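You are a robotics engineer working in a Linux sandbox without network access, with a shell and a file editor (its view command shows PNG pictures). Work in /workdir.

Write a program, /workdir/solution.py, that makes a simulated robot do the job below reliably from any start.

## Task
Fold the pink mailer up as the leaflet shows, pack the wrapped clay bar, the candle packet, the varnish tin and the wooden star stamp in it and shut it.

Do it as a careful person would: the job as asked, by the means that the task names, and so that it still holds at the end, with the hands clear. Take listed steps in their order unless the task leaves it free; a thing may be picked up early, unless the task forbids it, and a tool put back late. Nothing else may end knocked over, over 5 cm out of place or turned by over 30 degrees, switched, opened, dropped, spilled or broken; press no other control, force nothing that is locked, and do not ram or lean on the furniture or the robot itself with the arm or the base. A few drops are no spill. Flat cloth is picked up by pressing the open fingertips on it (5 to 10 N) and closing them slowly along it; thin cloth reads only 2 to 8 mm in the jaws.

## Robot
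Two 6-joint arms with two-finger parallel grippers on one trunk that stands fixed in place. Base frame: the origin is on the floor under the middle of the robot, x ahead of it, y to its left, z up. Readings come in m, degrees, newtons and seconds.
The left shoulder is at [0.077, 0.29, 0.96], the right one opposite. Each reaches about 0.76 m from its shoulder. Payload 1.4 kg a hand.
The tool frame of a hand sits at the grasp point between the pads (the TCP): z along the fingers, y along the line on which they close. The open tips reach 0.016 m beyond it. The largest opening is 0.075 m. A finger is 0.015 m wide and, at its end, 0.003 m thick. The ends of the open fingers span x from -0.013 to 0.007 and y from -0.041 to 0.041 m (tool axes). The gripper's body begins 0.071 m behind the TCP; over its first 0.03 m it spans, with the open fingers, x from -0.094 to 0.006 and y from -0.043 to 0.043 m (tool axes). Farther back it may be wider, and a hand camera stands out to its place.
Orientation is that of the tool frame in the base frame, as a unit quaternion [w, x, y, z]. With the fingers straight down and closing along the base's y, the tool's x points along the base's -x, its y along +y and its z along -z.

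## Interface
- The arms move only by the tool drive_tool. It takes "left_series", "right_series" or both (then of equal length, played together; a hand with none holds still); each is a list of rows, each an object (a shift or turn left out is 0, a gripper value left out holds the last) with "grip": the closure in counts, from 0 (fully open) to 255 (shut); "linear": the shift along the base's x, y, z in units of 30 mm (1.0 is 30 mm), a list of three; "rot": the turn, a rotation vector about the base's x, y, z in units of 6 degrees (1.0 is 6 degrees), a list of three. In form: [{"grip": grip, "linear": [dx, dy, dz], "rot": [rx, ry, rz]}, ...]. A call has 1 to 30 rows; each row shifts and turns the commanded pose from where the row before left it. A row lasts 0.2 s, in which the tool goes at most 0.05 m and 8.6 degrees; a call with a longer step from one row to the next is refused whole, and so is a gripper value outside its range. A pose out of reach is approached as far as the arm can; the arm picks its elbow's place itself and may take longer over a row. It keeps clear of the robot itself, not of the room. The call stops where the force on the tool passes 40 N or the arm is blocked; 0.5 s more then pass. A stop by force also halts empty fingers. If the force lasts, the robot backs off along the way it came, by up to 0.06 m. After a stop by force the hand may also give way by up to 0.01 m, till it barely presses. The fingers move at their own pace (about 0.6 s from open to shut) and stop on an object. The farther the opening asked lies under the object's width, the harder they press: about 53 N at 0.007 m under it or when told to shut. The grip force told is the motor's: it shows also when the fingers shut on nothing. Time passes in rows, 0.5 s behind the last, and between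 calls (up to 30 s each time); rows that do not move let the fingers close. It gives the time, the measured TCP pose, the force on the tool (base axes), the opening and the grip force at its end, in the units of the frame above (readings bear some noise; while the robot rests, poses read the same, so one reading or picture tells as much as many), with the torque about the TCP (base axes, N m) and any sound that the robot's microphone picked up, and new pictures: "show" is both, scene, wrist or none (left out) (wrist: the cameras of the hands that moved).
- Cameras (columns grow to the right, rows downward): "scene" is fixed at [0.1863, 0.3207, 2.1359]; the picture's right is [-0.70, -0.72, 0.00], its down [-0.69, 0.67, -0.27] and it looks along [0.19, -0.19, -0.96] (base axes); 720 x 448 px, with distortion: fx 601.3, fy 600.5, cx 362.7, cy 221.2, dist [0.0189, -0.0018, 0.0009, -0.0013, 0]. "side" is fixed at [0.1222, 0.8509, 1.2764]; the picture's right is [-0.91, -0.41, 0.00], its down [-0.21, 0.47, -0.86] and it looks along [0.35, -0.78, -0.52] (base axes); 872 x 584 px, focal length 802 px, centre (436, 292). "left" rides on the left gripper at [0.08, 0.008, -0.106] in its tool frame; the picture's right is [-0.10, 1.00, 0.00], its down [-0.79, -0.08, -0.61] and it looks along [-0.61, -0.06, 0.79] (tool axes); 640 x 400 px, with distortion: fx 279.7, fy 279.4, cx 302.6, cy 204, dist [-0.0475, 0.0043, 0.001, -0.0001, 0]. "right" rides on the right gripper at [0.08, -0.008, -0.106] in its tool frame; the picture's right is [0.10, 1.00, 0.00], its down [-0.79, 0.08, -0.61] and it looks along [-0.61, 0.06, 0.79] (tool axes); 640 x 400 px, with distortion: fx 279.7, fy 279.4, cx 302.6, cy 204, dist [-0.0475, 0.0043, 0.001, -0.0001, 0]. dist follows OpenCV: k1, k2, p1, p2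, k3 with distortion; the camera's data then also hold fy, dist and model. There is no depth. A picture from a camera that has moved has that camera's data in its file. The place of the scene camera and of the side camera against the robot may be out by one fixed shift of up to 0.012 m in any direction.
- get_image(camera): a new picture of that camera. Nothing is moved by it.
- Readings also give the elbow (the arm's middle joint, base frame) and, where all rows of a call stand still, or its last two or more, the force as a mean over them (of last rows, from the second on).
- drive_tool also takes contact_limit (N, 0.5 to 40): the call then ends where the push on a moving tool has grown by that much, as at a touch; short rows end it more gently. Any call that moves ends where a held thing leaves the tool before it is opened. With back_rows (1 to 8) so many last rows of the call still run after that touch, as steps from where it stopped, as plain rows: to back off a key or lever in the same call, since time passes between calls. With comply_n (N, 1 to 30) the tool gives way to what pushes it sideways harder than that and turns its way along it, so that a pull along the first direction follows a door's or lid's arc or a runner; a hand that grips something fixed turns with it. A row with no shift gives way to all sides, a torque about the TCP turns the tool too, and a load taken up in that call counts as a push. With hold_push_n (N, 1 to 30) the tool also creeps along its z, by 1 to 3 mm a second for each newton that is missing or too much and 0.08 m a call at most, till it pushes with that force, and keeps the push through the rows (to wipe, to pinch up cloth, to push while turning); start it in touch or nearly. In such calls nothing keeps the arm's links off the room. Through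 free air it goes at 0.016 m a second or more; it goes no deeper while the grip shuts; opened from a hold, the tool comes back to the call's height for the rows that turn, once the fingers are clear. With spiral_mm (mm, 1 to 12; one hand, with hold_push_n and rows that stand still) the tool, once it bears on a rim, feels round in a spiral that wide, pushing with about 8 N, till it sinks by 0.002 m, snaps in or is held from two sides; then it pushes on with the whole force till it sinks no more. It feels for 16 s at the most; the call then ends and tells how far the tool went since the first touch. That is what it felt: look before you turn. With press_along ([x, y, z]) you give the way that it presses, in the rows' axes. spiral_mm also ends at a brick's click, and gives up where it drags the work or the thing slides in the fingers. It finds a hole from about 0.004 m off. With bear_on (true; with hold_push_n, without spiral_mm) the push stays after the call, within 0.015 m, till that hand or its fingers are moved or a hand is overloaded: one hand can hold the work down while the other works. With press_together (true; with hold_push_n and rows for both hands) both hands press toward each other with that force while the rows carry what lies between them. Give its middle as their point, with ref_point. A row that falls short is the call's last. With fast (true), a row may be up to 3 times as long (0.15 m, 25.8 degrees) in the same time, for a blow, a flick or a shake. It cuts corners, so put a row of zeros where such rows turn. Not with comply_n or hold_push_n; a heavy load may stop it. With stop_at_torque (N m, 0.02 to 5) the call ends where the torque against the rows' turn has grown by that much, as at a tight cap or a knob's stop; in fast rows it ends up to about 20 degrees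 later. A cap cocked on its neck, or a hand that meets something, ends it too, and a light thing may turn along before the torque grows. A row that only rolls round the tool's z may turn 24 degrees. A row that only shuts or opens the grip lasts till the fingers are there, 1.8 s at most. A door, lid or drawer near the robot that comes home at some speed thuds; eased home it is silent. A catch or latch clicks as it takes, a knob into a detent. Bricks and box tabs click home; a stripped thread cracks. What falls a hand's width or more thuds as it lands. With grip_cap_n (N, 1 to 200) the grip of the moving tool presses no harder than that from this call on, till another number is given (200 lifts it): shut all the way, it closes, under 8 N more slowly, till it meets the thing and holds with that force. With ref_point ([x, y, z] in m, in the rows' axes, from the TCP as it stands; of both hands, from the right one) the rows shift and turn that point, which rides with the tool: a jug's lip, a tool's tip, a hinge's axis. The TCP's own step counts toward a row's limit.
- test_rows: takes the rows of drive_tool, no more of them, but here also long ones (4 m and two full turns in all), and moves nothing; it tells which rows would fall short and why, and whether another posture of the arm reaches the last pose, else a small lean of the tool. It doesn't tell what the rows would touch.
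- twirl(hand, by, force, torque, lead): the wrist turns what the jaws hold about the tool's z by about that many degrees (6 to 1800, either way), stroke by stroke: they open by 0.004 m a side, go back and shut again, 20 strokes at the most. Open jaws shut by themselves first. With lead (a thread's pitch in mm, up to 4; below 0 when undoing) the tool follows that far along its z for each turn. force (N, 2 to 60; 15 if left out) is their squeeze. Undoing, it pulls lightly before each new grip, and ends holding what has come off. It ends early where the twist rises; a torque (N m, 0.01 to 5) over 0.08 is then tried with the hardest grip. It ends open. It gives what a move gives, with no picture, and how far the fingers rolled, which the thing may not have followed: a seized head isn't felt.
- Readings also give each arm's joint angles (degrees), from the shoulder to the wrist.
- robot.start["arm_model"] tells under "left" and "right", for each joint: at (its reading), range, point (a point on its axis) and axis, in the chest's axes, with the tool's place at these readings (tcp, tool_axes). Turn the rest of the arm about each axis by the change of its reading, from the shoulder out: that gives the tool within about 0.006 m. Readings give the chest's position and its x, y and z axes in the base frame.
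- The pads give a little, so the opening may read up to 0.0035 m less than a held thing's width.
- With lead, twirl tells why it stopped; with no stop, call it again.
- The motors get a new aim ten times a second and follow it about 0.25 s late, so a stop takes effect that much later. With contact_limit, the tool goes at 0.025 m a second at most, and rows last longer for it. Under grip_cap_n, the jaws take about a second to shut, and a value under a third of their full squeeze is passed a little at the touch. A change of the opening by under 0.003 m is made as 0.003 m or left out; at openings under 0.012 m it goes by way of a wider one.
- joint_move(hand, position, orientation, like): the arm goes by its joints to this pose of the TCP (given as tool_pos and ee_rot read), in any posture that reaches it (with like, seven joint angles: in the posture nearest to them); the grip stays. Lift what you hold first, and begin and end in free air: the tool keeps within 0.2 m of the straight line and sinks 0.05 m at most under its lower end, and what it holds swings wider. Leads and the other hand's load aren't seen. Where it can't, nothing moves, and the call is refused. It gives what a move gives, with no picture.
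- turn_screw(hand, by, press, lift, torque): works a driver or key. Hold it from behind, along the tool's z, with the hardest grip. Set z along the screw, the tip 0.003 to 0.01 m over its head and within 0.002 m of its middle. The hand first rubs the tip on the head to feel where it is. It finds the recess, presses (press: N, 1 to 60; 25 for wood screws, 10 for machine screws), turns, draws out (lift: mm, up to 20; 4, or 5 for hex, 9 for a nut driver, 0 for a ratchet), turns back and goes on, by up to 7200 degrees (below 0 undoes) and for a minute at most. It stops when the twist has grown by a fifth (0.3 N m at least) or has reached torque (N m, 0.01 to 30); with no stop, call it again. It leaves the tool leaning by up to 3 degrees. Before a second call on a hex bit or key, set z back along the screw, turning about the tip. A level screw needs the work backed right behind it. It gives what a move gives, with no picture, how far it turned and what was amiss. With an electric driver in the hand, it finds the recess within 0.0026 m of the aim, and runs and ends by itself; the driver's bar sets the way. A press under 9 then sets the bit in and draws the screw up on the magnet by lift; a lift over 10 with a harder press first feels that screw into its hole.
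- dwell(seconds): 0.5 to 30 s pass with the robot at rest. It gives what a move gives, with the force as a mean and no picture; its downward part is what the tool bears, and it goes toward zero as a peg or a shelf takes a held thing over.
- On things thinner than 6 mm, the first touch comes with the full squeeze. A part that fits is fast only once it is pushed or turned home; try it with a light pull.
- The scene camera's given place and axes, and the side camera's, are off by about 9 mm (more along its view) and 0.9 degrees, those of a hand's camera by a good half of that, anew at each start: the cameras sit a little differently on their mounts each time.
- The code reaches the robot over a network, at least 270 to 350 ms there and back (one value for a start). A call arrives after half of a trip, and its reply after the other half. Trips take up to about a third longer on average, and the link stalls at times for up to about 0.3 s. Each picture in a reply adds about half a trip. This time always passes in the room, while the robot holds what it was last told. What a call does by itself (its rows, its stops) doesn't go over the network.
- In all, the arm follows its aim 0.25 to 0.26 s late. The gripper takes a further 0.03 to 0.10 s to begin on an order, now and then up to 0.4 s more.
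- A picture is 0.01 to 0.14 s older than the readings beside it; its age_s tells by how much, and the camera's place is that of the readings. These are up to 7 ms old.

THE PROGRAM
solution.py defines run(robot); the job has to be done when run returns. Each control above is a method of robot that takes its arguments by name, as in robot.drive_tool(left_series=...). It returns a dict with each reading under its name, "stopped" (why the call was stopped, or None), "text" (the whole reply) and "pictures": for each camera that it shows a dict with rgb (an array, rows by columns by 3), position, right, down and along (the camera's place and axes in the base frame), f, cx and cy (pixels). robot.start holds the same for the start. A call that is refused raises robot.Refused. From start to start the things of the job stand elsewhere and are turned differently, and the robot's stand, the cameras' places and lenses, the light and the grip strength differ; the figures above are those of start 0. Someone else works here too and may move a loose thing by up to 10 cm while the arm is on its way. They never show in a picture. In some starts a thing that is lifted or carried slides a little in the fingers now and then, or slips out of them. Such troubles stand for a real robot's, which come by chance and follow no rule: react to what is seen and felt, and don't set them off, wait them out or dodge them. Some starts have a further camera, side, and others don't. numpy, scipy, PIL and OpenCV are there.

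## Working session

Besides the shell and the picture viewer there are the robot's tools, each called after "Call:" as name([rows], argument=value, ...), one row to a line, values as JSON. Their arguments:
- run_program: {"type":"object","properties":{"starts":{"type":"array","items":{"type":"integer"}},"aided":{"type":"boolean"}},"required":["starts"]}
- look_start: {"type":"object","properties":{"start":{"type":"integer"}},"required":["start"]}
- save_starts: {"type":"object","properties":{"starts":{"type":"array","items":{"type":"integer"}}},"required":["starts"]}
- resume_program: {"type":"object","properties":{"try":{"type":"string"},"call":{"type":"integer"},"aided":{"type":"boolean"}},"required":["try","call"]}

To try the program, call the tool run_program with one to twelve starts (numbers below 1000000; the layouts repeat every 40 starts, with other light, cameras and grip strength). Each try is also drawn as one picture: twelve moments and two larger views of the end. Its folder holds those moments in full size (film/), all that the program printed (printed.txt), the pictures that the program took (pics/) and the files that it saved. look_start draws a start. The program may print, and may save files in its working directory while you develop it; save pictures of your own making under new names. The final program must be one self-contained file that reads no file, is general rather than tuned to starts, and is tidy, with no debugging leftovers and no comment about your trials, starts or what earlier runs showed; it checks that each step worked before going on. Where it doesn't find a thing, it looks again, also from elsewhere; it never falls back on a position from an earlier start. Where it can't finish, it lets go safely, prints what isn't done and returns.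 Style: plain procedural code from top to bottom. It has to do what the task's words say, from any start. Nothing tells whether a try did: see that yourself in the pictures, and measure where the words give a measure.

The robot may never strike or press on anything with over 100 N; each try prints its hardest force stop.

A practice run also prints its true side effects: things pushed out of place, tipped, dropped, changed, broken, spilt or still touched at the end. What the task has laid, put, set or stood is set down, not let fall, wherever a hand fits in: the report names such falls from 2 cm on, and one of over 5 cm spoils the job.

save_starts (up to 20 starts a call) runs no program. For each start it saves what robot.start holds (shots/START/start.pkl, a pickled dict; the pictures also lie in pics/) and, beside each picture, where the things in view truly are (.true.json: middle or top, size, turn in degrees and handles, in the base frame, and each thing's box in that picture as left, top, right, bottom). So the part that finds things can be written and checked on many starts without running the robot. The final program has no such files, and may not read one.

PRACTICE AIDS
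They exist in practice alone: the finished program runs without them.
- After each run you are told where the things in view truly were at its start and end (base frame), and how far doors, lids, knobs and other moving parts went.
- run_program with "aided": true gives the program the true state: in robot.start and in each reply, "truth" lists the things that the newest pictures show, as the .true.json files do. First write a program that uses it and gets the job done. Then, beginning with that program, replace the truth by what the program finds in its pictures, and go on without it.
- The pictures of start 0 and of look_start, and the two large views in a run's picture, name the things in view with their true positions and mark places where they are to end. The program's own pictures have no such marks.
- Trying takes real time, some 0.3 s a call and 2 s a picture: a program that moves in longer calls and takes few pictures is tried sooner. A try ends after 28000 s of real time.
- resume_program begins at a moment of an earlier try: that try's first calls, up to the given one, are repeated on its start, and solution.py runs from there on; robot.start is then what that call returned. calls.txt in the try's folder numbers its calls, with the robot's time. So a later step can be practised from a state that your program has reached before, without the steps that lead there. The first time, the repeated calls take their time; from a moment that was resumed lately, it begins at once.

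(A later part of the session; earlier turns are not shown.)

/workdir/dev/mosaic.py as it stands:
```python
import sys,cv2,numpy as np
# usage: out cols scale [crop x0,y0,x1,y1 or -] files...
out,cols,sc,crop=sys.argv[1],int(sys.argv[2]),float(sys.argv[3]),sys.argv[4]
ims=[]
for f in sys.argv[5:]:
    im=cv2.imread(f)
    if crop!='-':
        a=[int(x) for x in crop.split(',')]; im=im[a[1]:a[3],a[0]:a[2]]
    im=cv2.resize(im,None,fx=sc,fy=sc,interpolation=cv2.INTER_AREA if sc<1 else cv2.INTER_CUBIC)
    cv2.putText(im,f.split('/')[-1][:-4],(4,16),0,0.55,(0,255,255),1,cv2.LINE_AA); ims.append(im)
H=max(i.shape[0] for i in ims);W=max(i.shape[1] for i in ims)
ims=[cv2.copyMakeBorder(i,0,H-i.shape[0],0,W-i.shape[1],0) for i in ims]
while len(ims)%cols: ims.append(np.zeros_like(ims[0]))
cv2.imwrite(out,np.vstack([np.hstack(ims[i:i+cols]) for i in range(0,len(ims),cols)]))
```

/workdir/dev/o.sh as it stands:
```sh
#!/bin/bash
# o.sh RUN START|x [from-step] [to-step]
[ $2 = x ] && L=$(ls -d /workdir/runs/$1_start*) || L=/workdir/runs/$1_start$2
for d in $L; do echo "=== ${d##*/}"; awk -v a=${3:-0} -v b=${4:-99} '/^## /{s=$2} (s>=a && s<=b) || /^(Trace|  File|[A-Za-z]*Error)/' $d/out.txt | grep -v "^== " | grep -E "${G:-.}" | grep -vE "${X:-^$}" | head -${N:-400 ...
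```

```bash
cd /workdir; W=220 dev/o.sh 099 230 11 15 | head -150; ls runs/099_start230 | head -50; ls runs/099_start230/pics | tail -30
```

```text
=== 099_start230
## 11 pack clay bar
[433] inspect v20 err[-1.1 0.5 0.5] || [428.8 -3.8 -90.2] F=89 B=89 LID=-29 LFE=90 LBE=90 LO=90 LT=88 LI=91
[438] item v21 clay bar left [412.1 383.2 57.7] err[-1.8 -0.3 -0.1]
[440] down |l [-385 -12 7] e[-2 0 -1] F[1 1 -6] w74.8 | 
[442] grip |l [-385 -13 6] e[-2 -1 -3] F[1 1 -6] w61.8 | 
[443] carried |l [-218 -14 38] e[-3 -6 -5] F[0 -2 6] w61.8 | 
[444] unmoved 611 [2.3 -4.6 0 ]
[445] carried |l [-30 24 34] e[-2 -1 -2] F[1 1 -3] w61.8 | 
[446] set |l [-29 25 8] e[-3 -1 1] F[1 1 -5] w61.8 | 
[460] packed clay bar [475.9 178.2] 8 true [-30.6 24.5 12 ] -180
Setback: the clay bar does not lie clear of the walls
 at pack:2208
[461] setback |l [-170 -1 161] e[-2 -3 -2] F[0 0 2] w72.8 |r [462 -173 240] e[-3 -3 0] F[0 0 1] w75.0 | dM[0 -1 0] F=89 B=89 LID=-32 LFE=90 LBE=90 LO=90 LT=88 LI=91
[472] inspect v22 err[0.8 2.4 0.5] || [428.8 -3.8 -90.2] F=89 B=89 LID=-32 LFE=90 LBE=90 LO=90 LT=88 LI=91
[528] item v23 clay bar right None true[453.4 26.6 89.8]
Setback: there is no way to move the clay bar
 at pack:2200>park:1362>pick_up:1276>plan_parking:1358
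[578] setback |l [-305 -35 173] e[-1 -2 -2] F[1 0 1] w72.8 |r [303 6 174] e[1 1 -1] F[-1 0 3] w75.0 | dM[-2 1 0] LFE=90 LO=90 LT=88 RFE=90 RBE=90 RO=90 RT=90 RI=90
[589] inspect v24 err[1.1 2.1 0.4] || [428.8 -3.8 -90.2] F=89 B=89 LID=-32 LFE=90 LBE=90 LO=90 LT=88 LI=91
## 12 pack candle packet
[635] inspect v25 err[0 1.4 0.4] || [428.8 -3.8 -90.2] F=89 B=89 LID=-32 LFE=90 LBE=90 LO=90 LT=88 LI=91
[640] item v26 candle packet left [306.3 362.4 58.5] err[-3.2 -0.4 0.7]
[642] down |l [-365 -120 6] e[-2 0 -2] F[0 0 -5] w72.8 | 
[644] grip |l [-365 -122 5] e[-1 -1 -3] F[0 0 -4] w59.6 | 
[645] carried |l [-215 -11 40] e[0 -1 -3] F[0 -1 3] w59.6 | 
[646] unmoved 42 [1.2 -5.5 0 ]
[647] carried |l [-26 -24 35] e[1 1 0] F[0 1 -5] w59.6 | 
[648] set |l [-28 -27 8] e[0 -1 1] F[0 1 -7] w59.6 | 
[656] packed candle packet [-29.1 -21.3] 1 true [-30.4 -23.5 12 ] 0
## 13 pack varnish tin
[663] inspect v27 err[1.4 -1.1 0.3] || [428.8 -3.8 -90.2] F=89 B=89 LID=-32 RFE=90 RBE=90 RO=90 RT=90 RI=90
[667] item v28 varnish tin right [489 -397.1 -1 ] err[3.6 1 -0 ]
[669] down |r [393 59 6] e[0 -2 -2] F[0 1 -5] w66.0 | 
[671] grip |r [393 59 5] e[0 -3 -4] F[0 1 -4] w38.4 | 
[672] carried |r [214 -10 43] e[-1 -1 0] F[0 1 0] w38.4 | 
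[673] unmoved -742 [-0.2 -3.1 0 ]
[674] carried |r [38 23 34] e[-1 -2 -1] F[0 2 -4] w38.4 | 
[675] set |r [41 22 6] e[2 -5 0] F[-1 2 -7] w38.4 | 
[689] packed varnish tin [39.9 24.9] 95 true [41.4 22.3 12 ] -89
## 14 pack star stamp
[696] inspect v29 err[-0.4 -1 0.8] || [427.7 -4.8 -90.2] F=89 B=89 LID=-32 RFE=90 RBE=90 RO=90 RT=90 RI=90
[699] item v30 star stamp right [420.6 -486.1 -37.3] err[5 -2.5 -0.1]
[701] down |r [481 -8 8] e[-2 0 0] F[1 1 -6] w62.0 | 
[703] grip |r [481 -9 7] e[-2 0 -1] F[1 1 -5] w33.6 | 
[704] carried |r [216 -8 44] e[1 0 -1] F[0 -1 1] w33.6 | 
[705] unmoved 570 [2.7 -2.2 0 ]
[706] carried |r [39 -24 36] e[0 -2 -1] F[0 1 -5] w33.6 | 
[707] set |r [41 -25 8] e[2 -4 -1] F[-1 1 -7] w33.6 | 
[712] packed star stamp [40.2 -31.1] 90 true [42.5 -29.7 12 ] 0
## 15 check_contents
[729] inspect v31 err[2.9 -2 0.8] || [427.7 -4.8 -90.2] F=89 B=89 LID=-32 RFE=90 RBE=90 RO=90 RT=90 RI=90
[734] item v32 clay bar right None true[453.4 25.6 89.8]
Setback: the clay bar cannot be gripped as it lies
 at check_contents:2213>pack:2204>put_in:1377>pick_up:1276>plan_packing:1371
[740] setback |l [-478 -163 242] e[0 2 2] F[0 0 -1] w74.6 |r [472 45 124] e[-1 1 -4] F[0 -1 2] w74.4 | dM[2 3 1] RFE=90 RBE=90 RO=90 RT=90 RI=90
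[749] inspect v33 err[0.2 0.3 0.6] || [427.7 -4.8 -90.2] F=89 B=89 LID=-32 LFE=90 LBE=90 LO=90 LT=88 LI=91
Setback: there is no way to move the clay bar
 at check_contents:2213>pack:2200>park:1362>pick_up:1276>plan_parking:1358
[773] setback |l [-373 47 125] e[0 2 -3] F[0 0 1] w74.6 |r [293 -103 172] e[-1 1 -2] F[0 0 1] w74.4 | dM[0 0 1] RFE=90 RBE=90 RO=90 RT=90 RI=90
[784] inspect v34 err[1.6 1.6 0.6] || [427.7 -4.8 -90.2] F=89 B=89 LID=-32 LFE=90 LBE=90 LO=90 LT=88 LI=91
Setback: there is no way to move the clay bar
 at check_contents:2213>pack:2200>park:1362>pick_up:1276>plan_parking:1358
[810] setback |l [-373 46 127] e[-1 2 -2] F[0 0 -1] w74.6 |r [295 -105 172] e[0 0 -2] F[0 0 2] w74.4 | dM[-2 2 1] RFE=90 RBE=90 RO=90 RT=90 RI=90
[820] inspect v35 err[1.6 1.6 0.7] || [427.7 -4.8 -90.2] F=89 B=89 LID=-32 LFE=90 LBE=90 LO=90 LT=88 LI=91
Setback: there is no way to move the clay bar
 at check_contents:2213>pack:2200>park:1362>pick_up:1276>plan_parking:1358
[844] setback |l [-372 45 124] e[0 1 -4] F[0 0 1] w74.6 |r [296 -106 173] e[1 0 -1] F[-1 0 -1] w74.4 | dM[-2 2 1] RFE=90 RBE=90 RO=90 RT=90 RI=90
[854] inspect v36 err[1.6 1.8 0.7] || [427.7 -4.8 -90.2] F=89 B=89 LID=-32 LFE=90 LBE=90 LO=90 LT=88 LI=91
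Setback: there is no way to move the clay bar
 at check_contents:2213>pack:2200>park:1362>pick_up:1276>plan_parking:1358
[879] setback |l [-372 47 127] e[0 3 -1] F[0 0 0] w74.6 |r [294 -105 172] e[-1 1 -3] F[0 0 3] w74.4 | dM[-2 2 1] RFE=90 RBE=90 RO=90 RT=90 RI=90
Not done: see that all four things are in; fold the lid's flaps; shut the lid
[884] END | dM[-2 2 1] 
clock 1615.2 cpu 73.782602536
calls.txt
ck_01_122.6.pkl
ck_02_157.2.pkl
ck_03_190.2.pkl
ck_04_221.7.pkl
ck_05_228.8.pkl
ck_06_384.1.pkl
ck_07_468.4.pkl
ck_08_576.4.pkl
ck_09_671.6.pkl
ck_10_776.8.pkl
ck_11_859.0.pkl
ck_12_1178.7.pkl
ck_13_1239.4.pkl
ck_14_1302.7.pkl
ck_15_1346.8.pkl
film
film.png
out.txt
pics
printed.txt
solution.py
v_001_item.pkl
v_002_item.pkl
v_003_item.pkl
v_004_item.pkl
v_005_item.pkl
v_006_item.pkl
v_007_inspect.pkl
v_008_inspect.pkl
v_009_inspect.pkl
v_010_inspect.pkl
v_011_inspect.pkl
v_012_inspect.pkl
v_013_inspect.pkl
v_014_inspect.pkl
v_015_inspect.pkl
v_016_inspect.pkl
v_017_inspect.pkl
v_018_inspect.pkl
v_019_inspect.pkl
v_020_inspect.pkl
v_021_item.pkl
v_022_inspect.pkl
v_023_item.pkl
v_024_inspect.pkl
v_025_inspect.pkl
v_026_item.pkl
v_027_inspect.pkl
v_028_item.pkl
898_left.json
898_left.png
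899_left.json
899_left.png
901_left.json
901_left.png
902_left.json
902_left.png
904_right.json
904_right.png
905_right.json
905_right.png
907_right.json
907_right.png
908_right.json
908_right.png
910_right.json
910_right.png
911_right.json
911_right.png
913_left.json
913_left.png
914_left.json
914_left.png
915_left.json
915_left.png
916_scene.json
916_scene.png
921_scene.json
921_scene.png
```

```bash
cd /workdir; cat src/c_things.py src/f_run.py
```

```text
# ---------------------------------------------------------------- carrying the things

CARRY = 34.0        # just high enough to pass over the others
SIDESTEPS = (0, 0, 4, -4)       # where a finger keeps landing on a thing, the hand tries to either side
# Where each thing lies in the mailer, clear of the lid's wings, and the hand's pitch that fits between the walls there.
PACKED = {"clay bar": (-27, 24, 23), "candle packet": (-27, -25, 17), "varnish tin": (39, 24, 23), "star stamp": (39, -25, 17)}


def in_mailer(points):
    return (np.asarray(points)[..., :2] - S["box"][:2]) @ about_z(S["box"][2])[:2, :2]


def floor_under(item):
    return CARD * (np.abs(in_mailer(item)) < [90, 56]).all()


def is_packed(name):
    return (np.abs(in_mailer(placed(S["items"][name], flat(item_outline(name)))) - [0, 4]) < [69, 55]).all()


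def look_for(name, views=None):
    """Find a thing in the pictures at hand, or else with the hands' cameras, wherever it has got to."""
    near = S["items"].get(name, S["box"])
    targets = [placed(near, [0, 0, 0])] + [np.array([x, y, TABLE]) for x in (380, 600) for y in (330, -330)]
    searches = [overviews("left" if target[1] > 0 else "right", target) for target in targets]
    tried, inside = [], name in S["items"] and floor_under(near)
    if inside:
        nearer_first = HANDS if near[1] > S["box"][1] else HANDS[::-1]
        searches[:0] = [overviews(hand, placed(S["box"], [0, 0, 0]), INSIDE_VIEWS) for hand in nearer_first]
    for view in chained(views or [look("scene")], *searches):
        item = find_item(view, name, near, 130 if inside and len(tried) < 3 else 560)
        if item is not None:
            S["items"][name] = item
            return
        tried += [find_item(view, name, near, 450, upright=False)] if name in S["items"] else []
    tried = np.reshape([item for item in tried if item is not None], (-1, 3))
    agreeing = (cdist(tried[:, :2], tried[:, :2]) < 12).sum(1)
    insist(agreeing.max(initial=0) > 1, "the " + name + " is not in sight")
    S["items"][name] = tried[agreeing.argmax()]


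def span_of(name, item, heading):
    """How wide a thing is between the pads of a hand with this heading."""
    outline = item_outline(name) @ about_z(item[2] - heading)[:2, :2].T
    rim = np.linspace(outline, np.roll(outline, 1, 0), 40).reshape(-1, 2)
    return np.ptp(rim[np.abs(rim[:, 0]) < 8, 1])


def around_item(name, item, heading, pitch, lift=0.0, back=0.0):
    """A waypoint with the open jaws on either side of a thing, or so far above and back from there."""
    axes, slant = attitude(heading, pitch), np.sin(np.radians(pitch))
    tip = placed([*item[:2], heading], [5 * slant, 0, floor_under(item) + 7 + 4 * abs(slant) + lift])
    return to(tip - back * axes[:, 2], axes, min(span_of(name, item, heading) + (14 if floor_under(item) else 28), OPEN), free=back > 0)


def grips(name, item, for_packing):
    """The ways to take a thing, best first, each as hand, heading and pitch."""
    oblong, options = ITEMS[name][0] > ITEMS[name][1], []
    turns = range(0, 360, 15) if name == "varnish tin" else (90, 270) if for_packing and oblong else range(0, 360, 90)
    skews, pitches = ([0], [PACKED[name][2]]) if for_packing else ([0, -20, 20, -40, 40], [20, 5, 35, -12, 44, 52, -28])
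    for hand, quarter, skew, pitch in product(HANDS, turns, skews, pitches):
        heading, way = item[2] + quarter + skew, item[:2] - S[hand]["point"][0][:2]
        off = abs(wrap(heading - bearing(way)))
        if off < 112 and np.linalg.norm(way) < 720 and (span := span_of(name, item, heading)) < 64:
            options.append((off / 60 + abs(pitch - 20) / 25 + abs(skew) / 10 + (span > 50)
                            + abs(item[1] - 300 * SIDE[hand]) / 100, hand, heading, pitch))
    around = {hand: surroundings(hand, name) for hand in HANDS}
    for _, hand, heading, pitch in sorted(options):
        if all(is_free(hand, around_item(name, item, heading, pitch, *off), around[hand], -4 if floor_under(item) else 3)
               for off in ((0, 0), (CARRY, 0), (35, 45))):
            yield hand, heading, pitch


def pick_up(name, plan):
    """Look closely at a thing and grip it as the plan says; gives the hand and what the plan gave."""
    for attempt in range(4):
        hand, heading, pitch, goal = plan(name)
        expected = S["items"][name]
        view = glance(hand, around_item(name, expected, heading, pitch, 35, 45))
        item = find_item(view, name, expected, 130, floor_under(expected), attempt < 2)
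        item = note('item', name, hand, item)
        if item is None:
            stand_aside(hand)
            look_for(name)
            continue
        S["items"][name] = item
        alike = {"varnish tin": 1e-6, "star stamp": 90}.get(name, 180)
        twist = (item[2] - expected[2] + alike / 2) % alike - alike / 2
        if np.linalg.norm(item[:2] - expected[:2]) < 20 and abs(twist) < 15:
            break
    else:
        raise Setback("the " + name + " is not where it was seen")
    way, span = around_item(name, item, heading + twist, pitch), span_of(name, item, heading + twist)
    tip = way["tip"] + SIDESTEPS[S["landings"] % len(SIDESTEPS)] * way["axes"][:, 1]
    drive(hand, to(tip + 22 * UP, way["axes"], way["width"]), step=12, rest=1)
    drive(hand, to(tip - 0.7 * astray(hand) * [1, 1, 0]), step=6, rest=2)
    rep('down', hand)
    S["landings"] = S["landings"] + 1 if astray(hand)[2] >= 7 else 0
    insist(S["landings"] == 0, "a finger has landed on the " + name)
    drive(hand, to(width=min(span + 8, OPEN)), rest=1)
    drive(hand, to(width=0), rest=7, grip_cap_n=15)
    rep('grip', hand)
    insist(opening(hand) > ITEMS[name][1] - 6, "the jaws have missed the " + name)
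    from_item = (tip_now(hand)[0] - placed(item, [0, 0, floor_under(item)])) @ about_z(heading + twist)
    S["load"] = (name, from_item * [1, 0, 1], pitch, wrap(item[2] - heading - twist), opening(hand))
    return hand, goal


def bearing_load(goal, lift, **manner):
    """A waypoint with the gripped thing so far above a place, given with the hand's heading."""
    _, from_item, pitch, _, _ = S["load"]
    return to(placed(goal, from_item + lift * UP), attitude(goal[2], pitch), **manner)


def carry(hand, way, lift=CARRY):
    name, _, _, _, width = S["load"]
    drive(hand, [to(tip_meant(hand)[0] + lift * UP, step=12)] + way, step=22, rest=1)
    rep('carried', hand)
    insist(opening(hand) > width - 12, "the " + name + " has slipped out of the jaws")


def set_down(hand, goal):
    """Lower the gripped thing till it rests; where it meets something on the way, try a little to either side."""
    name, _, _, twist, width = S["load"]
    drift, aside = np.r_[0.7 * astray(hand)[:2], 0], about_z(goal[2])[:, 0] * np.sign(in_mailer(goal)[1])
    for goal in goal + np.outer([0, 9, -9, 0], aside):
        drive(hand, [bearing_load(goal - drift, floor_under(goal) + lift, push=-push * UP, step=step)
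                     for lift, push, step in ((24, 0, 6), (6, 0, 6), (-1, 2, 3))], rest=2)
        rep('set', hand)
        if astray(hand)[2] < 9:
            break
        drive(hand, to(tip_meant(hand)[0] + 28 * UP), step=8)
    else:
        raise Setback("the " + name + " does not come to rest")
    drive(hand, to(), rest=1)
    drive(hand, to(width=min(width + 11, OPEN)), rest=3, grip_cap_n=200)
    S["load"] = None
    drive(hand, to(tip_meant(hand)[0] + 85 * UP), step=12)
    S["items"][name] = goal + [0, 0, twist]


def plan_parking(name):
    """A grip on a thing, and a bare place out of the way to which it can be carried and taken again from."""
    item = S["items"][name]
    spots = places((S["bare"] > 62) & (S["out of the way"] > 48))
    spots = spots[(spots % 20 == [10, 0]).all(1)]
    for neighbour in set(S["items"]) - {name}:
        spots = spots[np.linalg.norm(spots - S["items"][neighbour][:2], axis=1) > 100]
    for hand, heading, pitch in islice(grips(name, item, False), 12):
        shoulder, around = S[hand]["point"][0][:2], surroundings(hand, name)
        best = np.array([np.clip(340 + 3 * pitch, S["edge"] + 60, 480), 380 * SIDE[hand]])
        for spot in sorted(spots, key=lambda p: np.linalg.norm(p - best) + 0.3 * np.linalg.norm(p - item[:2]))[:120:3]:
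            for swing in wrap(bearing(spot - shoulder) - heading) + np.array([45, -45, 0]):
                change = np.r_[spot - item[:2], swing]
                stages = (around_item(name, item + k * change, heading + k * swing, pitch, lift)
                          for k, lift in [(1, 0), (1, 85)] + [(k, CARRY) for k in np.arange(0.1, 1, 0.1)])
                if abs(swing) < 170 and all(is_free(hand, way, around, 3) for way in stages) and any(grips(name, item + change, True)):
                    return hand, heading, pitch, np.r_[spot, heading + swing]
    raise Setback("there is no way to move the " + name)


def park(name):
    hand, goal = pick_up(name, plan_parking)
    carry(hand, [bearing_load(goal, CARRY), bearing_load(goal, 26, step=8)])
    set_down(hand, goal)
    look_for(name, [look(hand)])
    note('item', name, hand, S["items"][name])


def plan_packing(name):
    grip = next(grips(name, S["items"][name], True), None)
    insist(grip, "the " + name + " cannot be gripped as it lies")
    return *grip, np.r_[placed(S["box"], [*PACKED[name][:2], 0])[:2], S["box"][2] + 90]


def put_in(name):
    """Carry a thing low to the side of the box, over its wall and to its place; see that the box is still there."""
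    hand, goal = pick_up(name, plan_packing)
    gate = [np.r_[placed(S["box"], [-SIDE[hand] * x, -10, 0])[:2], goal[2]] for x in (215, 145)]
    if floor_under(S["items"][name]):
        carry(hand, [bearing_load(goal, 30, step=10)])
    else:
        carry(hand, [bearing_load(gate[0], CARRY + 4)])
        check_unmoved()
        carry(hand, [bearing_load(gate[1], 80), bearing_load(goal, 80), bearing_load(goal, 30, step=10)], 0)
    set_down(hand, goal)


# ---------------------------------------------------------------- the job

TRIES = 5


def get_ready():
    for hand in HANDS:
        anchor(hand)
    stand_aside(*HANDS)
    find_blank()
    views = survey()
    insist(any(find_leaflet(view, S["box"]) for view in views), "the leaflet is not in sight")
    for hand in HANDS:
        views += islice(overviews(hand, np.array([300.0, 430.0 * SIDE[hand], TABLE]), DOWN_VIEWS), 1)
        stand_aside(hand)
    for name in ITEMS:
        look_for(name, views)
    find_table(views, S["box"])
    plan_room()


def in_the_way(name):
    return S["out of the way"][tuple(cells(S["items"][name])[::-1])] < 36 or not any(grips(name, S["items"][name], True))


def clear_away(name):
    look_for(name)
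    if in_the_way(name):
        park(name)
        insist(not in_the_way(name), "the " + name + " is still in the way")


def lay_blank():
    stand_aside(*HANDS)
    inspect(other(S["first"]))
    for _ in range(7):
        if np.abs(change_to(S["sideways"]) / [12, 25, 6]).max() < 1:
            stand_aside(*HANDS)
            survey()
            return
        slide_blank(S["sideways"])
        inspect(other(S["first"]))
    raise Setback("the blank does not slide into place")


def pack(name):
    look_for(name)
    if not is_packed(name):
        if not any(grips(name, S["items"][name], True)):
            park(name)
        hand = plan_packing(name)[0]
        stand_aside(other(hand))
        inspect(hand, "lid", seek=False)
        put_in(name)
        stand_aside(hand)
        look_for(name)
        note('packed', name)
        insist(is_packed(name), "the " + name + " does not lie clear of the walls")


def check_contents():
    for name in ITEMS:
        pack(name)


def persist(creases, step, *arguments):
    """Do a step; after a setback let go, look at the mailer and the creases that the step bends, and try anew."""
    for attempt in range(1, TRIES + 1):
        try:
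            if attempt > 1:
                stand_aside(*HANDS)
                for hand in HANDS:
                    anchor(hand)
                if S["scene"]:
                    inspect("left", *creases)
                    stand_aside("left")
            return step(*arguments)
        except Setback as trouble:
            print("Setback:", trouble)
            note('setback', trouble)
            back_off()
            if attempt == TRIES:
                raise


def steps():
    """What each step is for, the creases that it bends, and the step itself."""
    yield "find the mailer and the things", [], get_ready
    for name in ITEMS:
        yield "move the " + name + " out of the way", [], clear_away, name
    yield "lay the blank in reach", [], lay_blank
    yield "raise the front and back walls", ["back", "lid", "front"], raise_long_walls
    sides = other(S.get("first", "left")), S.get("first", "left")
    for side in sides:
        yield "fold the " + side + " ears in", ["back", side + " wall", side + " front ear", side + " back ear"], fold_ears, side
    for side, walls in zip(sides, (["back", "front"], [])):
        yield "roll and lock the " + side + " wall", walls + side_parts(side), lock_side, side
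    for name in ITEMS:
        yield "pack the " + name, [], pack, name
    yield "see that all four things are in", [], check_contents
    yield "fold the lid's flaps", ["lid", "tuck", "left wing", "right wing"], fold_lid_flaps
    yield "shut the lid", ["lid", "tuck"], shut_lid


def run(robot):
    set_up_arms(robot)
    to_do, outcome = steps(), "The mailer is folded, packed and shut."
    for what, *step in to_do:
        try:
            persist(*step)
        except Setback:
            outcome = "Not done: " + "; ".join([what] + [later[0] for later in to_do])
    for hand in HANDS:
        with suppress(Setback):
            stand_aside(hand)
    print(outcome)
```

```bash
cd /workdir; ls runs/099_start230/pics | grep png | awk -F_ '$1>=470 && $1<=520' | tr '\n' ' '; grep -n "" runs/099_start230/calls.txt | sed -n 444,465p | cut -c1-200; cat src/b_things.py
```

```text
470_left.png 471_left.png 472_left.png 473_left.png 479_scene.png 486_scene.png 488_left.png 489_left.png 491_left.png 492_left.png 494_left.png 495_left.png 496_scene.png 504_left.png 505_left.png 506_left.png 507_scene.png 509_scene.png 511_right.png 512_right.png 514_right.png 515_right.png 516_right.png 517_right.png 519_right.png 520_right.png 444:444 893.5 s get_image
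445:445 898.3 s drive_tool
446:446 901.2 s drive_tool
447:447 902.4 s drive_tool
448:448 904.1 s drive_tool
449:449 906.5 s drive_tool
450:450 910.6 s drive_tool
451:451 910.9 s get_image
452:452 914.7 s drive_tool
453:453 915.8 s drive_tool
454:454 917.0 s drive_tool
455:455 919.9 s drive_tool
456:456 920.9 s drive_tool
457:457 922.1 s drive_tool
458:458 924.2 s drive_tool
459:459 925.2 s drive_tool
460:460 926.4 s drive_tool
461:461 927.0 s get_image
462:462 930.2 s drive_tool
463:463 931.5 s drive_tool
464:464 932.7 s drive_tool
465:465 933.9 s drive_tool


# ---------------------------------------------------------------- the table and what is on it

GRID = 5.0


def chart(views, test, darkest=0):
    """The share of the pictures in which each place on the table passes a test, and whether any shows it."""
    shown = [(view["hidden"] == 0) & (view["grey"] > darkest) for view in views]
    votes = sum(from_above(view, np.dstack([test(view) & valid, valid]), GRID, 0)[0] for view, valid in zip(views, shown))
    return votes[..., 0] / np.maximum(votes[..., 1], 0.5), votes[..., 1] > 0.5


def cells(points):
    """Column and row in a chart."""
    return np.round((np.asarray(points)[..., 1::-1] + [800, 50]) / GRID).astype(np.int32)


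def places(mask):
    return np.argwhere(mask) * GRID - [50, 800]


def footprint(box, margin, folds=None):
    mask = draw(panel_poses(box, folds or {}), (int(1050 / GRID), int(1600 / GRID)), cells)
    return cv2.distanceTransform(1 - mask, cv2.DIST_L2, 5) * GRID <= margin


def find_table(views, box):
    """Note the table's near edge, and how much bare table there is about each place."""
    share, seen = chart(views, is_table)
    blank = footprint(box, 12)
    middle = slice(*cells([[0, box[1] - 450], [0, box[1] + 450]])[:, 0].clip(0))
    counted = (seen & ~blank)[:, middle]
    rows = (share[:, middle] * counted).sum(1) / np.maximum(counted.sum(1), 20)
    near = max(range(*cells([[130, 0], [placed(box, [0, 55, 0])[0] - 40, 0]])[:, 1]), key=lambda i: rows[i:i + 10].mean() ** 3 - rows[i - 4:i].mean() ** 3)
    S["edge"] = near * GRID - 50
    bare = cv2.medianBlur(((chart(views, is_table, 70)[0] > 0.5) | blank).astype(np.uint8), 5)
    for item in S["items"].values():
        cv2.circle(bare, cells(item).tolist(), int(60 / GRID), 1, -1)
    bare[:near] = 0
    S["bare"] = cv2.distanceTransform(bare, cv2.DIST_L2, 5) * GRID


def find_leaflet(view, box):
    """Note where the leaflet stands, by the lowest of its pink drawings; False where they are not seen."""
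    pink = (chart([view], is_pink)[0] > 0.6) & ~footprint(box, 12)
    points = places(cv2.morphologyEx(pink.astype(np.uint8), cv2.MORPH_OPEN, np.ones((3, 3))))
    points = points[(points[:, 0] > box[0] + 100) & (np.abs(points[:, 1] - box[1]) < 500)]
    if len(points) < 150:
        return False
    cream = np.log(view["grey"]) - 2 * view["tint"][..., 1]
    lines, feet = np.mgrid[-4:5:8, -180:181:10, 0:1].reshape(3, 2, -1).transpose(1, 2, 0), []
    for angle in range(-20, 21):
        depth, across = (points @ about_z(angle)[:2, :2]).T
        across = across[depth < depth.min() + 70]
        feet += [(*about_z(angle)[:2, :2] @ [depth.min() - gap, (across.min() + across.max()) / 2], angle) for gap in range(6, 36, 4)]
    S["leaflet"] = np.array(max(feet, key=lambda foot: np.diff(sample(cream, project(view, placed(foot, lines))), axis=0).clip(-0.3, 0.3).sum()))
    S["fixtures"] = placed(S["leaflet"], [(0.45 * way, y, 0.89 * way) for way in range(0, 321, 20) for y in range(-220, 221, 20)])
    return True


COMPASS = np.array([about_z(angle)[:2, 0] for angle in range(0, 360, 15)])


def on_level(view, pixel, height):
    """The point at a height over the table that a pixel shows."""
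    ideal = cv2.undistortPoints(np.array([[(pixel - view["centre"]) / view["focus"]]], float), np.eye(3), view["lens"])[0, 0]
    place, sight = view["pose"][0], view["pose"][1] @ np.r_[ideal, 1]
    return place + sight * (TABLE + height - place[2]) / min(sight[2], -1e-3)


def hulls_of(mask):
    joined = cv2.morphologyEx(mask.astype(np.uint8), cv2.MORPH_CLOSE, np.ones((5, 5)))
    hulls = [cv2.convexHull(contour)[:, 0] for contour in cv2.findContours(joined, cv2.RETR_EXTERNAL, cv2.CHAIN_APPROX_SIMPLE)[0]]
    return [hull for hull in hulls if cv2.contourArea(hull) > 50]


def find_item(view, name, near, within, floor=0.0, upright=True):
    """The pose of a thing that the picture shows whole, no further than that from a place; or None.

    One that need not be upright is known by its colour and rough size alone."""
    tint, labelled = np.array(ITEMS[name][4]), ITEMS[name][5]
    strength = view["tint"] @ tint * (view["grey"] > 22)
    strength *= strength > 0.85 * np.linalg.norm(view["tint"], axis=2)
    patches = [(hull, coloured) for coloured in (strength > 0.12, strength > 0.24) for hull in hulls_of(coloured)]
    shape, best = np.vstack([flat(item_outline(name)) + (floor + z) * UP for z in ITEMS[name][2:4]]), (np.inf, None)
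    for hull, coloured in patches:
        middle = on_level(view, (hull.min(0) + hull.max(0)) / 2, floor + 12)
        on_leaflet = cdist(np.linspace(view["pose"][0], middle, 120), S["fixtures"]).min() < 16
        if np.linalg.norm(middle[:2] - near[:2]) > within or middle[0] < 120 or on_leaflet:
            continue
        expected = cv2.contourArea(cv2.convexHull(project(view, placed([*middle[:2], 0], shape)).astype(np.float32)))
        filled = coloured[cv2.fillConvexPoly(np.zeros_like(view["hidden"]), hull, 1) > 0].mean()
        if upright:
            likely = 0.5 < cv2.contourArea(hull) / expected < 1.8 and (filled < 0.9 if labelled else filled > 0.7)
        else:
            likely = 0.4 < cv2.contourArea(hull) / expected < 1.5 and all(
                np.linalg.norm(item[:2] - middle[:2]) > 18 for known, item in S["items"].items() if known != name)
        if not likely:
            continue
        spans = (hull @ COMPASS.T).max(0) + 0.3
        pixel = np.linalg.norm(middle - view["pose"][0]) / view["focus"][0]

        def errors(x):
            return np.r_[(project(view, placed(x, shape)) @ COMPASS.T).max(0) + x[3] - spans, 2 * x[3], 0.003 * x[2]]
        start = min(([*middle[:2], angle, 0] for angle in range(-90, 90, 15)), key=lambda x: np.square(errors(x)).sum())
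        x = fit(errors, start, 4, 1.0, 2)[0]
        misfit = np.sqrt(np.mean(errors(x) ** 2)) / (0.7 + 1.0 / pixel)
        if misfit < (1 if upright else 5):
            best = min(best, (misfit + np.linalg.norm(x[:2] - near[:2]) / 500, x[:3]), key=lambda found: found[0])
    return best[1]
```

View /workdir/runs/099_start230/film.png

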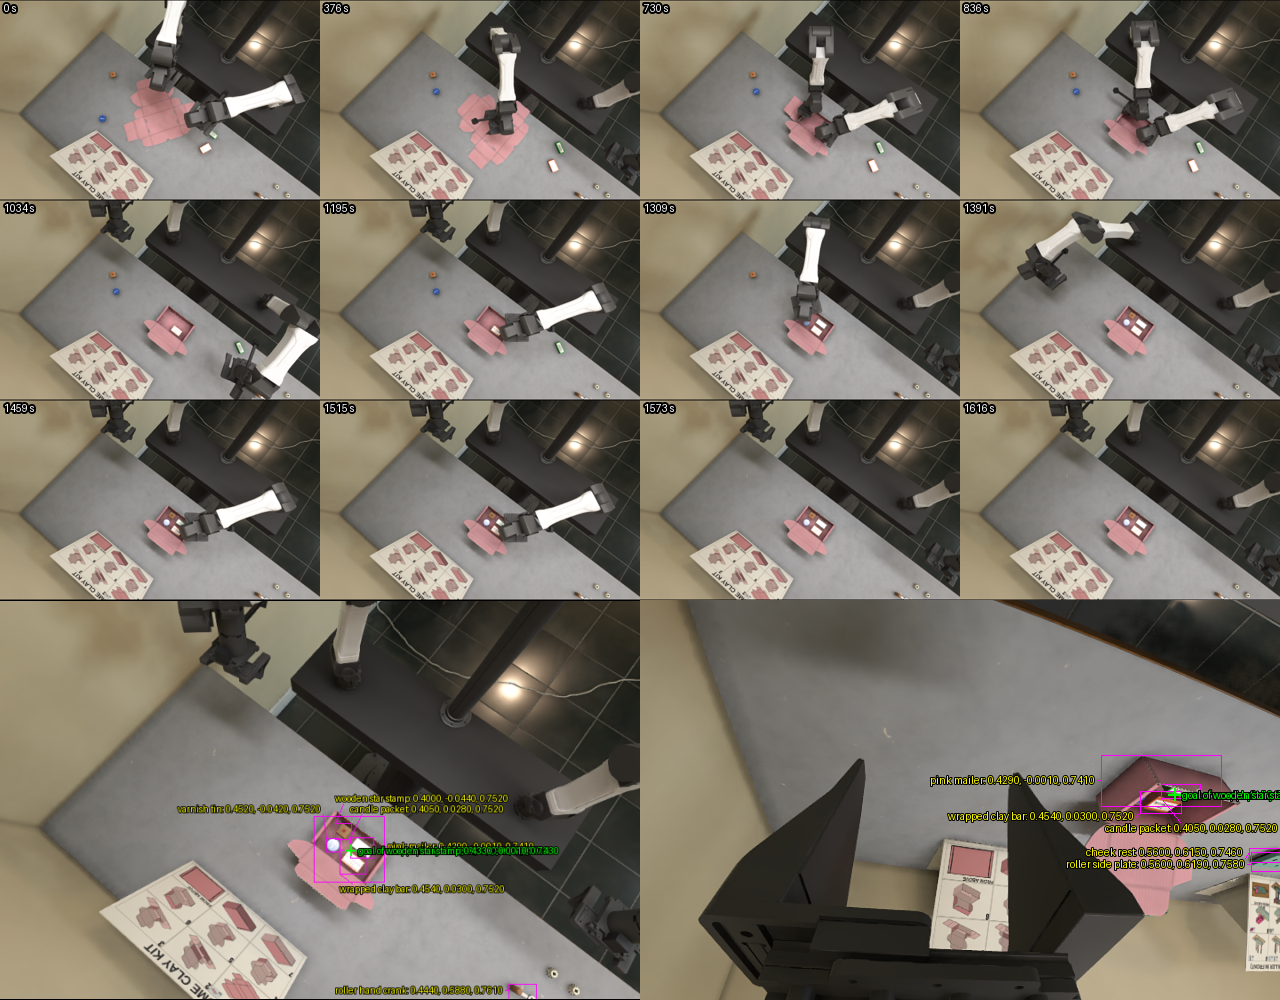

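```bash
cd /workdir; python3 dev/mosaic.py tmp/a.png 3 0.75 0,0,640,400 runs/099_start230/pics/{486_scene,488_left,489_left,491_left,492_left,494_left,511_right,512_right,514_right}.png; grep -n "ITEMS\b" src/*.py | head; grep -n -A8 "^ITEMS" src/*.py; grep -n -B1 -A28 "^def look(" src/*.py
```

```text
src/a_shape.py:70:ITEMS = {"clay bar": (62, 40, 1, 18, (0.72, -0.7), True),
src/a_shape.py:77:    half = np.array(ITEMS[name][:2]) / 2
src/a_shape.py:83:SPECKLES.update({name: speckle(item_outline(name)) + 16 * UP for name in ITEMS})
src/b_things.py:83:    tint, labelled = np.array(ITEMS[name][4]), ITEMS[name][5]
src/b_things.py:87:    shape, best = np.vstack([flat(item_outline(name)) + (floor + z) * UP for z in ITEMS[name][2:4]]), (np.inf, None)
src/c_things.py:60:    oblong, options = ITEMS[name][0] > ITEMS[name][1], []
src/c_things.py:105:    insist(opening(hand) > ITEMS[name][1] - 6, "the jaws have missed the " + name)
src/f_run.py:18:    for name in ITEMS:
src/f_run.py:64:    for name in ITEMS:
src/f_run.py:91:    for name in ITEMS:
src/a_shape.py:70:ITEMS = {"clay bar": (62, 40, 1, 18, (0.72, -0.7), True),
src/a_shape.py-71-         "candle packet": (60, 30, 1, 18, (-0.68, -0.73), True),
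src/a_shape.py-72-         "varnish tin": (39, 39, 12, 19, (-0.72, 0.7), False),
src/a_shape.py-73-         "star stamp": (34, 34, 1, 18, (0.55, -0.83), False)}
src/a_shape.py-74-
src/a_shape.py-75-
src/a_shape.py-76-def item_outline(name):
src/a_shape.py-77-    half = np.array(ITEMS[name][:2]) / 2
src/a_shape.py-78-    if name == "varnish tin":
src/b_see.py-53-
src/b_see.py:54:def look(name):
src/b_see.py-55-    return view_of(name, call("get_image", camera=name)["pictures"][name])
src/b_see.py-56-
src/b_see.py-57-
src/b_see.py-58-def project(view, points, pose=None):
src/b_see.py-59-    place, axes = pose or view["pose"]
src/b_see.py-60-    c = (np.asarray(points, float) - place) @ axes
src/b_see.py-61-    depth = np.maximum(c[..., 2], 1.0)
src/b_see.py-62-    x, y = c[..., 0] / depth, c[..., 1] / depth
src/b_see.py-63-    k1, k2, p1, p2 = view["lens"][:4]
src/b_see.py-64-    r = np.minimum(x * x + y * y, 4.0)
src/b_see.py-65-    k = 1 + k1 * r + k2 * r * r
src/b_see.py-66-    return np.stack([x * k + 2 * p1 * x * y + p2 * (r + 2 * x * x),
src/b_see.py-67-                     y * k + p1 * (r + 2 * y * y) + 2 * p2 * x * y], -1) * view["focus"] + view["centre"]
src/b_see.py-68-
src/b_see.py-69-
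src/b_see.py-70-def sample(image, pixels, outside=0.0):
src/b_see.py-71-    pixels = np.asarray(pixels, np.float32)
src/b_see.py-72-    return cv2.remap(image, pixels[..., 0], pixels[..., 1], cv2.INTER_LINEAR, borderValue=(outside,) * 3)
src/b_see.py-73-
src/b_see.py-74-
src/b_see.py-75-def fit(errors, x, rounds=3, soft=1.0, plain=0):
src/b_see.py-76-    """Least squares that ignores outliers, except among the last `plain` errors; gives x and its covariance."""
src/b_see.py-77-    x = np.array(x, float)
src/b_see.py-78-    for _ in range(rounds):
src/b_see.py-79-        now = errors(x)
src/b_see.py-80-        slopes = np.array([errors(x + 0.01 * e) - now for e in np.eye(len(x))]).T / 0.01
src/b_see.py-81-        step = np.zeros(len(x))
src/b_see.py-82-        for widen in (4, 2, 1, 1):
```

View /workdir/tmp/a.png

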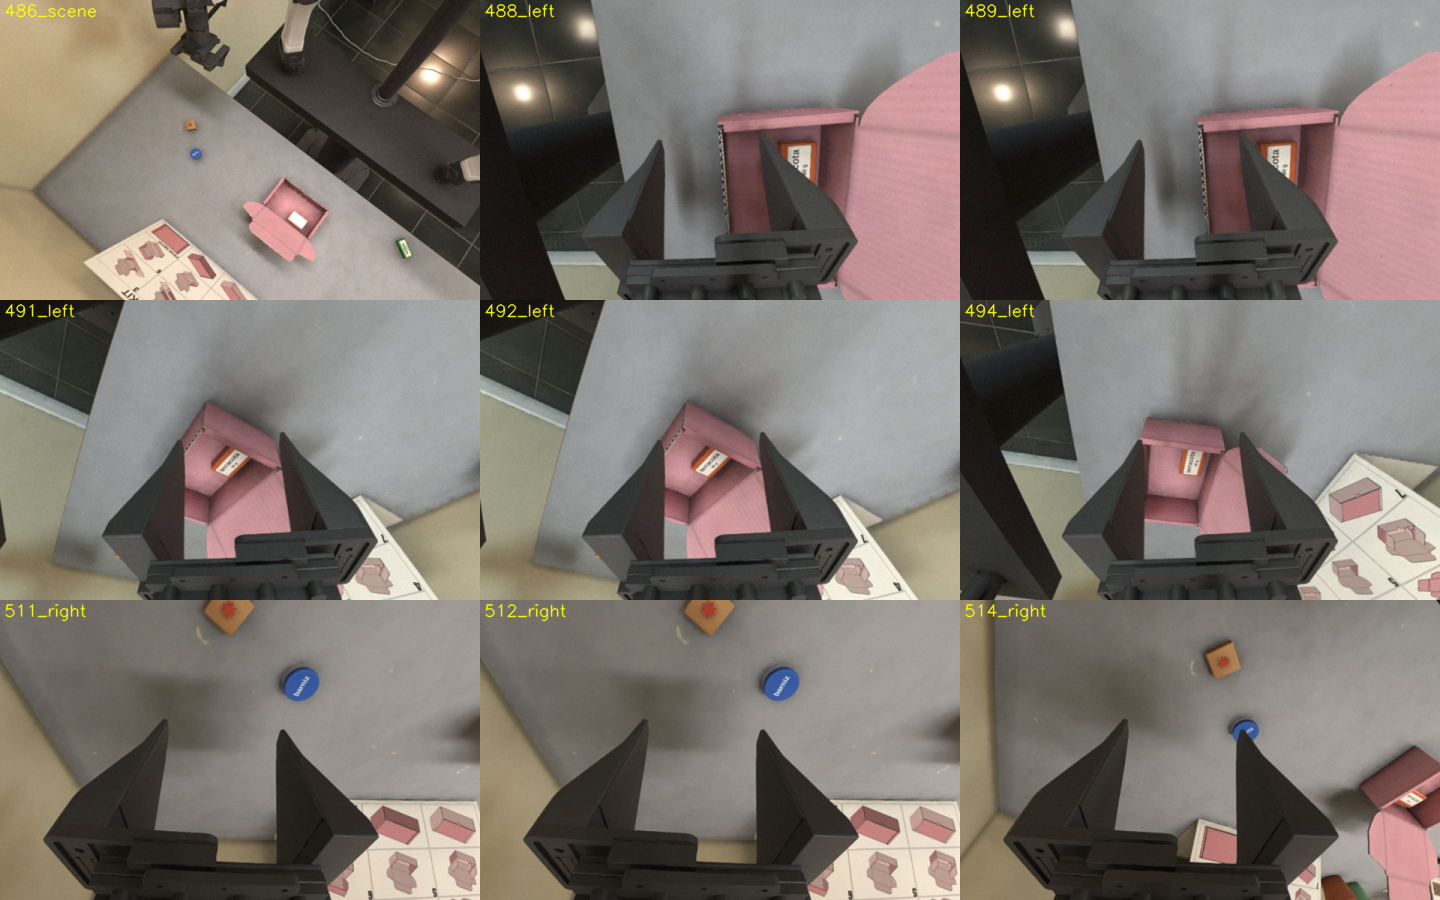

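```bash
cd /workdir; cat tmp/ck.py; sed -n 1,56p src/b_see.py; grep -n "INSIDE_VIEWS\|DOWN_VIEWS" src/*.py; grep -n -A32 "^def overviews" src/c_survey.py; grep -n -A16 "^def glance" src/c_survey.py; cat runs/099_start230/pics/488_left.json; ls dev tmp/*.py
```

```text
import sys, pickle, glob
sys.path.insert(0, '/workdir/dev')
from sol import *
import sol
np.set_printoptions(precision=1, suppress=True, linewidth=200)
def load(run, start, step):
    f = glob.glob(f'/workdir/runs/{run}_start{start}/ck_{step:02d}_*.pkl')[0]
    keep, d = pickle.load(open(f, 'rb')); S.clear(); S.update(keep); return d
def gap(hand, way, names=None):
    q, room = joints_for(S[hand], way['tip'], way['axes'])
    b = balls(S[hand], q, way['width'] if way['width'] is not None else 0)
    poses = panel_poses(S['box'], S['folds'])
    out = {}
    for n in names or PANELS:
        pts = SPECKLES[n] @ poses[n][0].T + poses[n][1]
        d = cdist(b[:, :3], pts).min(1) - b[:, 3]
        out[n] = (round(d.min()), int(d.argmin()))
    return round(room), out


# ---------------------------------------------------------------- cameras

def view_of(name, picture):
    """A picture with its lens, and the best known place and axes of its camera."""
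    view = dict(name=name, rgb=picture["rgb"], lens=np.array(picture.get("dist", [0.0] * 5)),
                focus=np.array([picture["f"], picture.get("fy", picture["f"])]),
                centre=np.array([picture["cx"], picture["cy"]]))
    if name in HANDS:
        view["q"] = read_joints(name)
        view["pose"] = camera_pose(S[name], view["q"])
    else:
        view["pose"] = S["scene"] or (
            np.array(picture["position"]) * 1000, square_up(np.c_[picture["right"], picture["down"], picture["along"]]))
    view["hidden"] = hidden_by_arms(view)
    return with_colours(view)


def with_colours(view):
    smooth = cv2.GaussianBlur(view["rgb"].astype(np.float32), (0, 0), 0.7) + 3
    smooth *= table_colour(view, smooth) ** -1 * 128
    red, green, blue = np.moveaxis(smooth, 2, 0)
    view.update(pink=red - green, grey=smooth.mean(2), tint=np.log(np.dstack([red, blue]) / green[..., None]))
    clear = (view["grey"] > 60) & (view["tint"][..., 0] < 0.13) & (view["hidden"] == 0)
    view["pinkness"] = is_pink(view).astype(np.float32) - clear     # 0 on what may hide the mailer
    view["near pink"] = cv2.dilate(is_pink(view).astype(np.uint8), np.ones((3, 3)))
    return view


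def hidden_by_arms(view):
    mask = np.zeros(view["rgb"].shape[:2], np.uint8)
    for hand in HANDS:
        for *centre, radius in balls(S[hand], read_joints(hand), S["reply"][hand + "_width"] * 1000) if hand != view["name"] else []:
            ahead = (centre - view["pose"][0]) @ view["pose"][1]
            if ahead[2] > max(40, 0.5 * np.hypot(*ahead[:2])):
                cv2.circle(mask, project(view, centre).astype(int).tolist(), int((radius + 12) * view["focus"][0] / ahead[2]), 1, -1)
    return mask


def table_colour(view, rgb):
    """The usual colour of the bare table in a picture; all colours are taken relative to it."""
    spots = np.mgrid[300:640:8, -520:520:8, TABLE:TABLE + 1].reshape(3, -1).T
    pixels = project(view, spots)[None]
    colours = sample(rgb, pixels)[0][sample(view["hidden"], pixels, 1)[0] == 0]
    red, green = colours[:, 0], colours[:, 1]
    plain = (colours.min(1) > 45) & (red < 1.3 * green)
    for chosen in (plain & (red < 251) & (green > 0.6 * np.percentile(np.r_[green, 0], 80)), plain):
        if chosen.sum() > 30:
            return np.median(colours[chosen], 0)
    return np.full(3, 128, np.float32)


def look(name):
    return view_of(name, call("get_image", camera=name)["pictures"][name])

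src/c_survey.py:67:INSIDE_VIEWS = [(-50, -15, 0, 215), (-50, -22, 0, 240)]
src/c_survey.py:68:DOWN_VIEWS = [(-30, -25, 0, 300), (-30, -12, 0, 300)]
src/c_things.py:31:        searches[:0] = [overviews(hand, placed(S["box"], [0, 0, 0]), INSIDE_VIEWS) for hand in nearer_first]
src/f_run.py:16:        views += islice(overviews(hand, np.array([300.0, 430.0 * SIDE[hand], TABLE]), DOWN_VIEWS), 1)
103:def overviews(hand, target, stances=OVERVIEWS):
104-    """Pictures of a place from a hand's camera, one after the other, each from elsewhere."""
105-    for stance in stances:
106-        way = viewpoint(hand, target, *stance)
107-        if way is not None:
108-            yield glance(hand, way)
109-
110-
111-def blank_in(view):
112-    """The flat blank's pose by one picture alone, or None."""
113-    seen = fit_mailer([view], search_mailer(view, {}, np.array([400.0, 0.0, 0.0]), range(-180, 180, 5)), {}, (30, 20, 12, 8, 5))
114-    return seen and seen[0]
115-
116-
117-def find_blank():
118-    """A first rough idea of where the blank lies and the leaflet stands."""
119-    for view in chained([look("scene")], *(overviews(hand, np.array([450.0, 0.0, TABLE])) for hand in HANDS)):
120-        S["box"] = blank_in(view)
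121-        if S["box"] is not None:
122-            return find_leaflet(view, S["box"])
123-    raise Setback("the mailer is not in sight")
124-
125-
126-def survey():
127-    """Look at the flat blank from many sides, to learn its pose and the errors of the arms and cameras."""
128-    sightings, views, scenes, box = [], [], [], S["box"]
129-    before = blank_in(look("scene"))
130-    calibrate([], box)
131-    for hand in HANDS:
132-        own = []
133-        for stance in SURVEY:
134-            way = viewpoint(hand, placed(box, [0, 40, 0]), *stance)
135-            if way is None:
91:def glance(hand, way):
92-    """Move a hand and take its camera's picture there."""
93-    drive(hand, way, rest=1)
94-    for _ in range(4):
95-        before = read_joints(hand)
96-        drive(hand, to(), show="wrist")
97-        if np.abs(read_joints(hand) - before).max() < 0.12:
98-            break
99-    learn_friction(hand)
100-    return view_of(hand, S["reply"]["pictures"][hand]) if hand in S["reply"]["pictures"] else look(hand)
101-
102-
103-def overviews(hand, target, stances=OVERVIEWS):
104-    """Pictures of a place from a hand's camera, one after the other, each from elsewhere."""
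105-    for stance in stances:
106-        way = viewpoint(hand, target, *stance)
107-        if way is not None:
{"position": [0.3845, 0.1105, 0.9721], "right": [0.9911, -0.1026, -0.0846], "down": [-0.0803, -0.969, 0.2341], "along": [-0.106, -0.2252, -0.9685], "f": 279.7, "cx": 302.6, "cy": 204.0, "fy": 279.4, "dist": [-0.0475, 0.0043, 0.001, -0.0001, 0], "model": "radial", "age_s": 0.128}tmp/a.py
tmp/bench.py
tmp/c1.py
tmp/c2.py
tmp/c3.py
tmp/ck.py
tmp/d1.py
tmp/d2.py
tmp/d3.py
tmp/d_fold_fingertip.py
tmp/e.py
tmp/ed1.py
tmp/ed13.py
tmp/ed14.py
tmp/ed15.py
tmp/g1.py
tmp/g2.py
tmp/g3.py
tmp/k1.py
tmp/k2.py
tmp/lay.py
tmp/p1.py
tmp/r3.py
tmp/r4.py
tmp/r5.py
tmp/r6.py
tmp/replay.py
tmp/s1.py
tmp/s2.py
tmp/s3.py
tmp/s4.py
tmp/solution_097.py
tmp/t.py
tmp/t1.py
tmp/v1.py
tmp/v2.py
tmp/v3.py
tmp/v4.py
tmp/w1.py
tmp/w2.py

dev:
__pycache__
build.py
dry.py
dry_old.py
e1.py
e2.py
e20.py
e21.py
e3.py
e4.py
e5.py
e_pack.py
ed.py
hooks.py
hooks_old.py
lib.py
lint.py
mosaic.py
o.sh
off.py
scan.py
shots.py
sol.py
t1.py
t10.py
t11.py
t12.py
t13.py
t14.py
t15.py
t2.py
t3.py
t4.py
t5.py
t6.py
t7.py
t8.py
t9.py
tidy.py
vis.py
```

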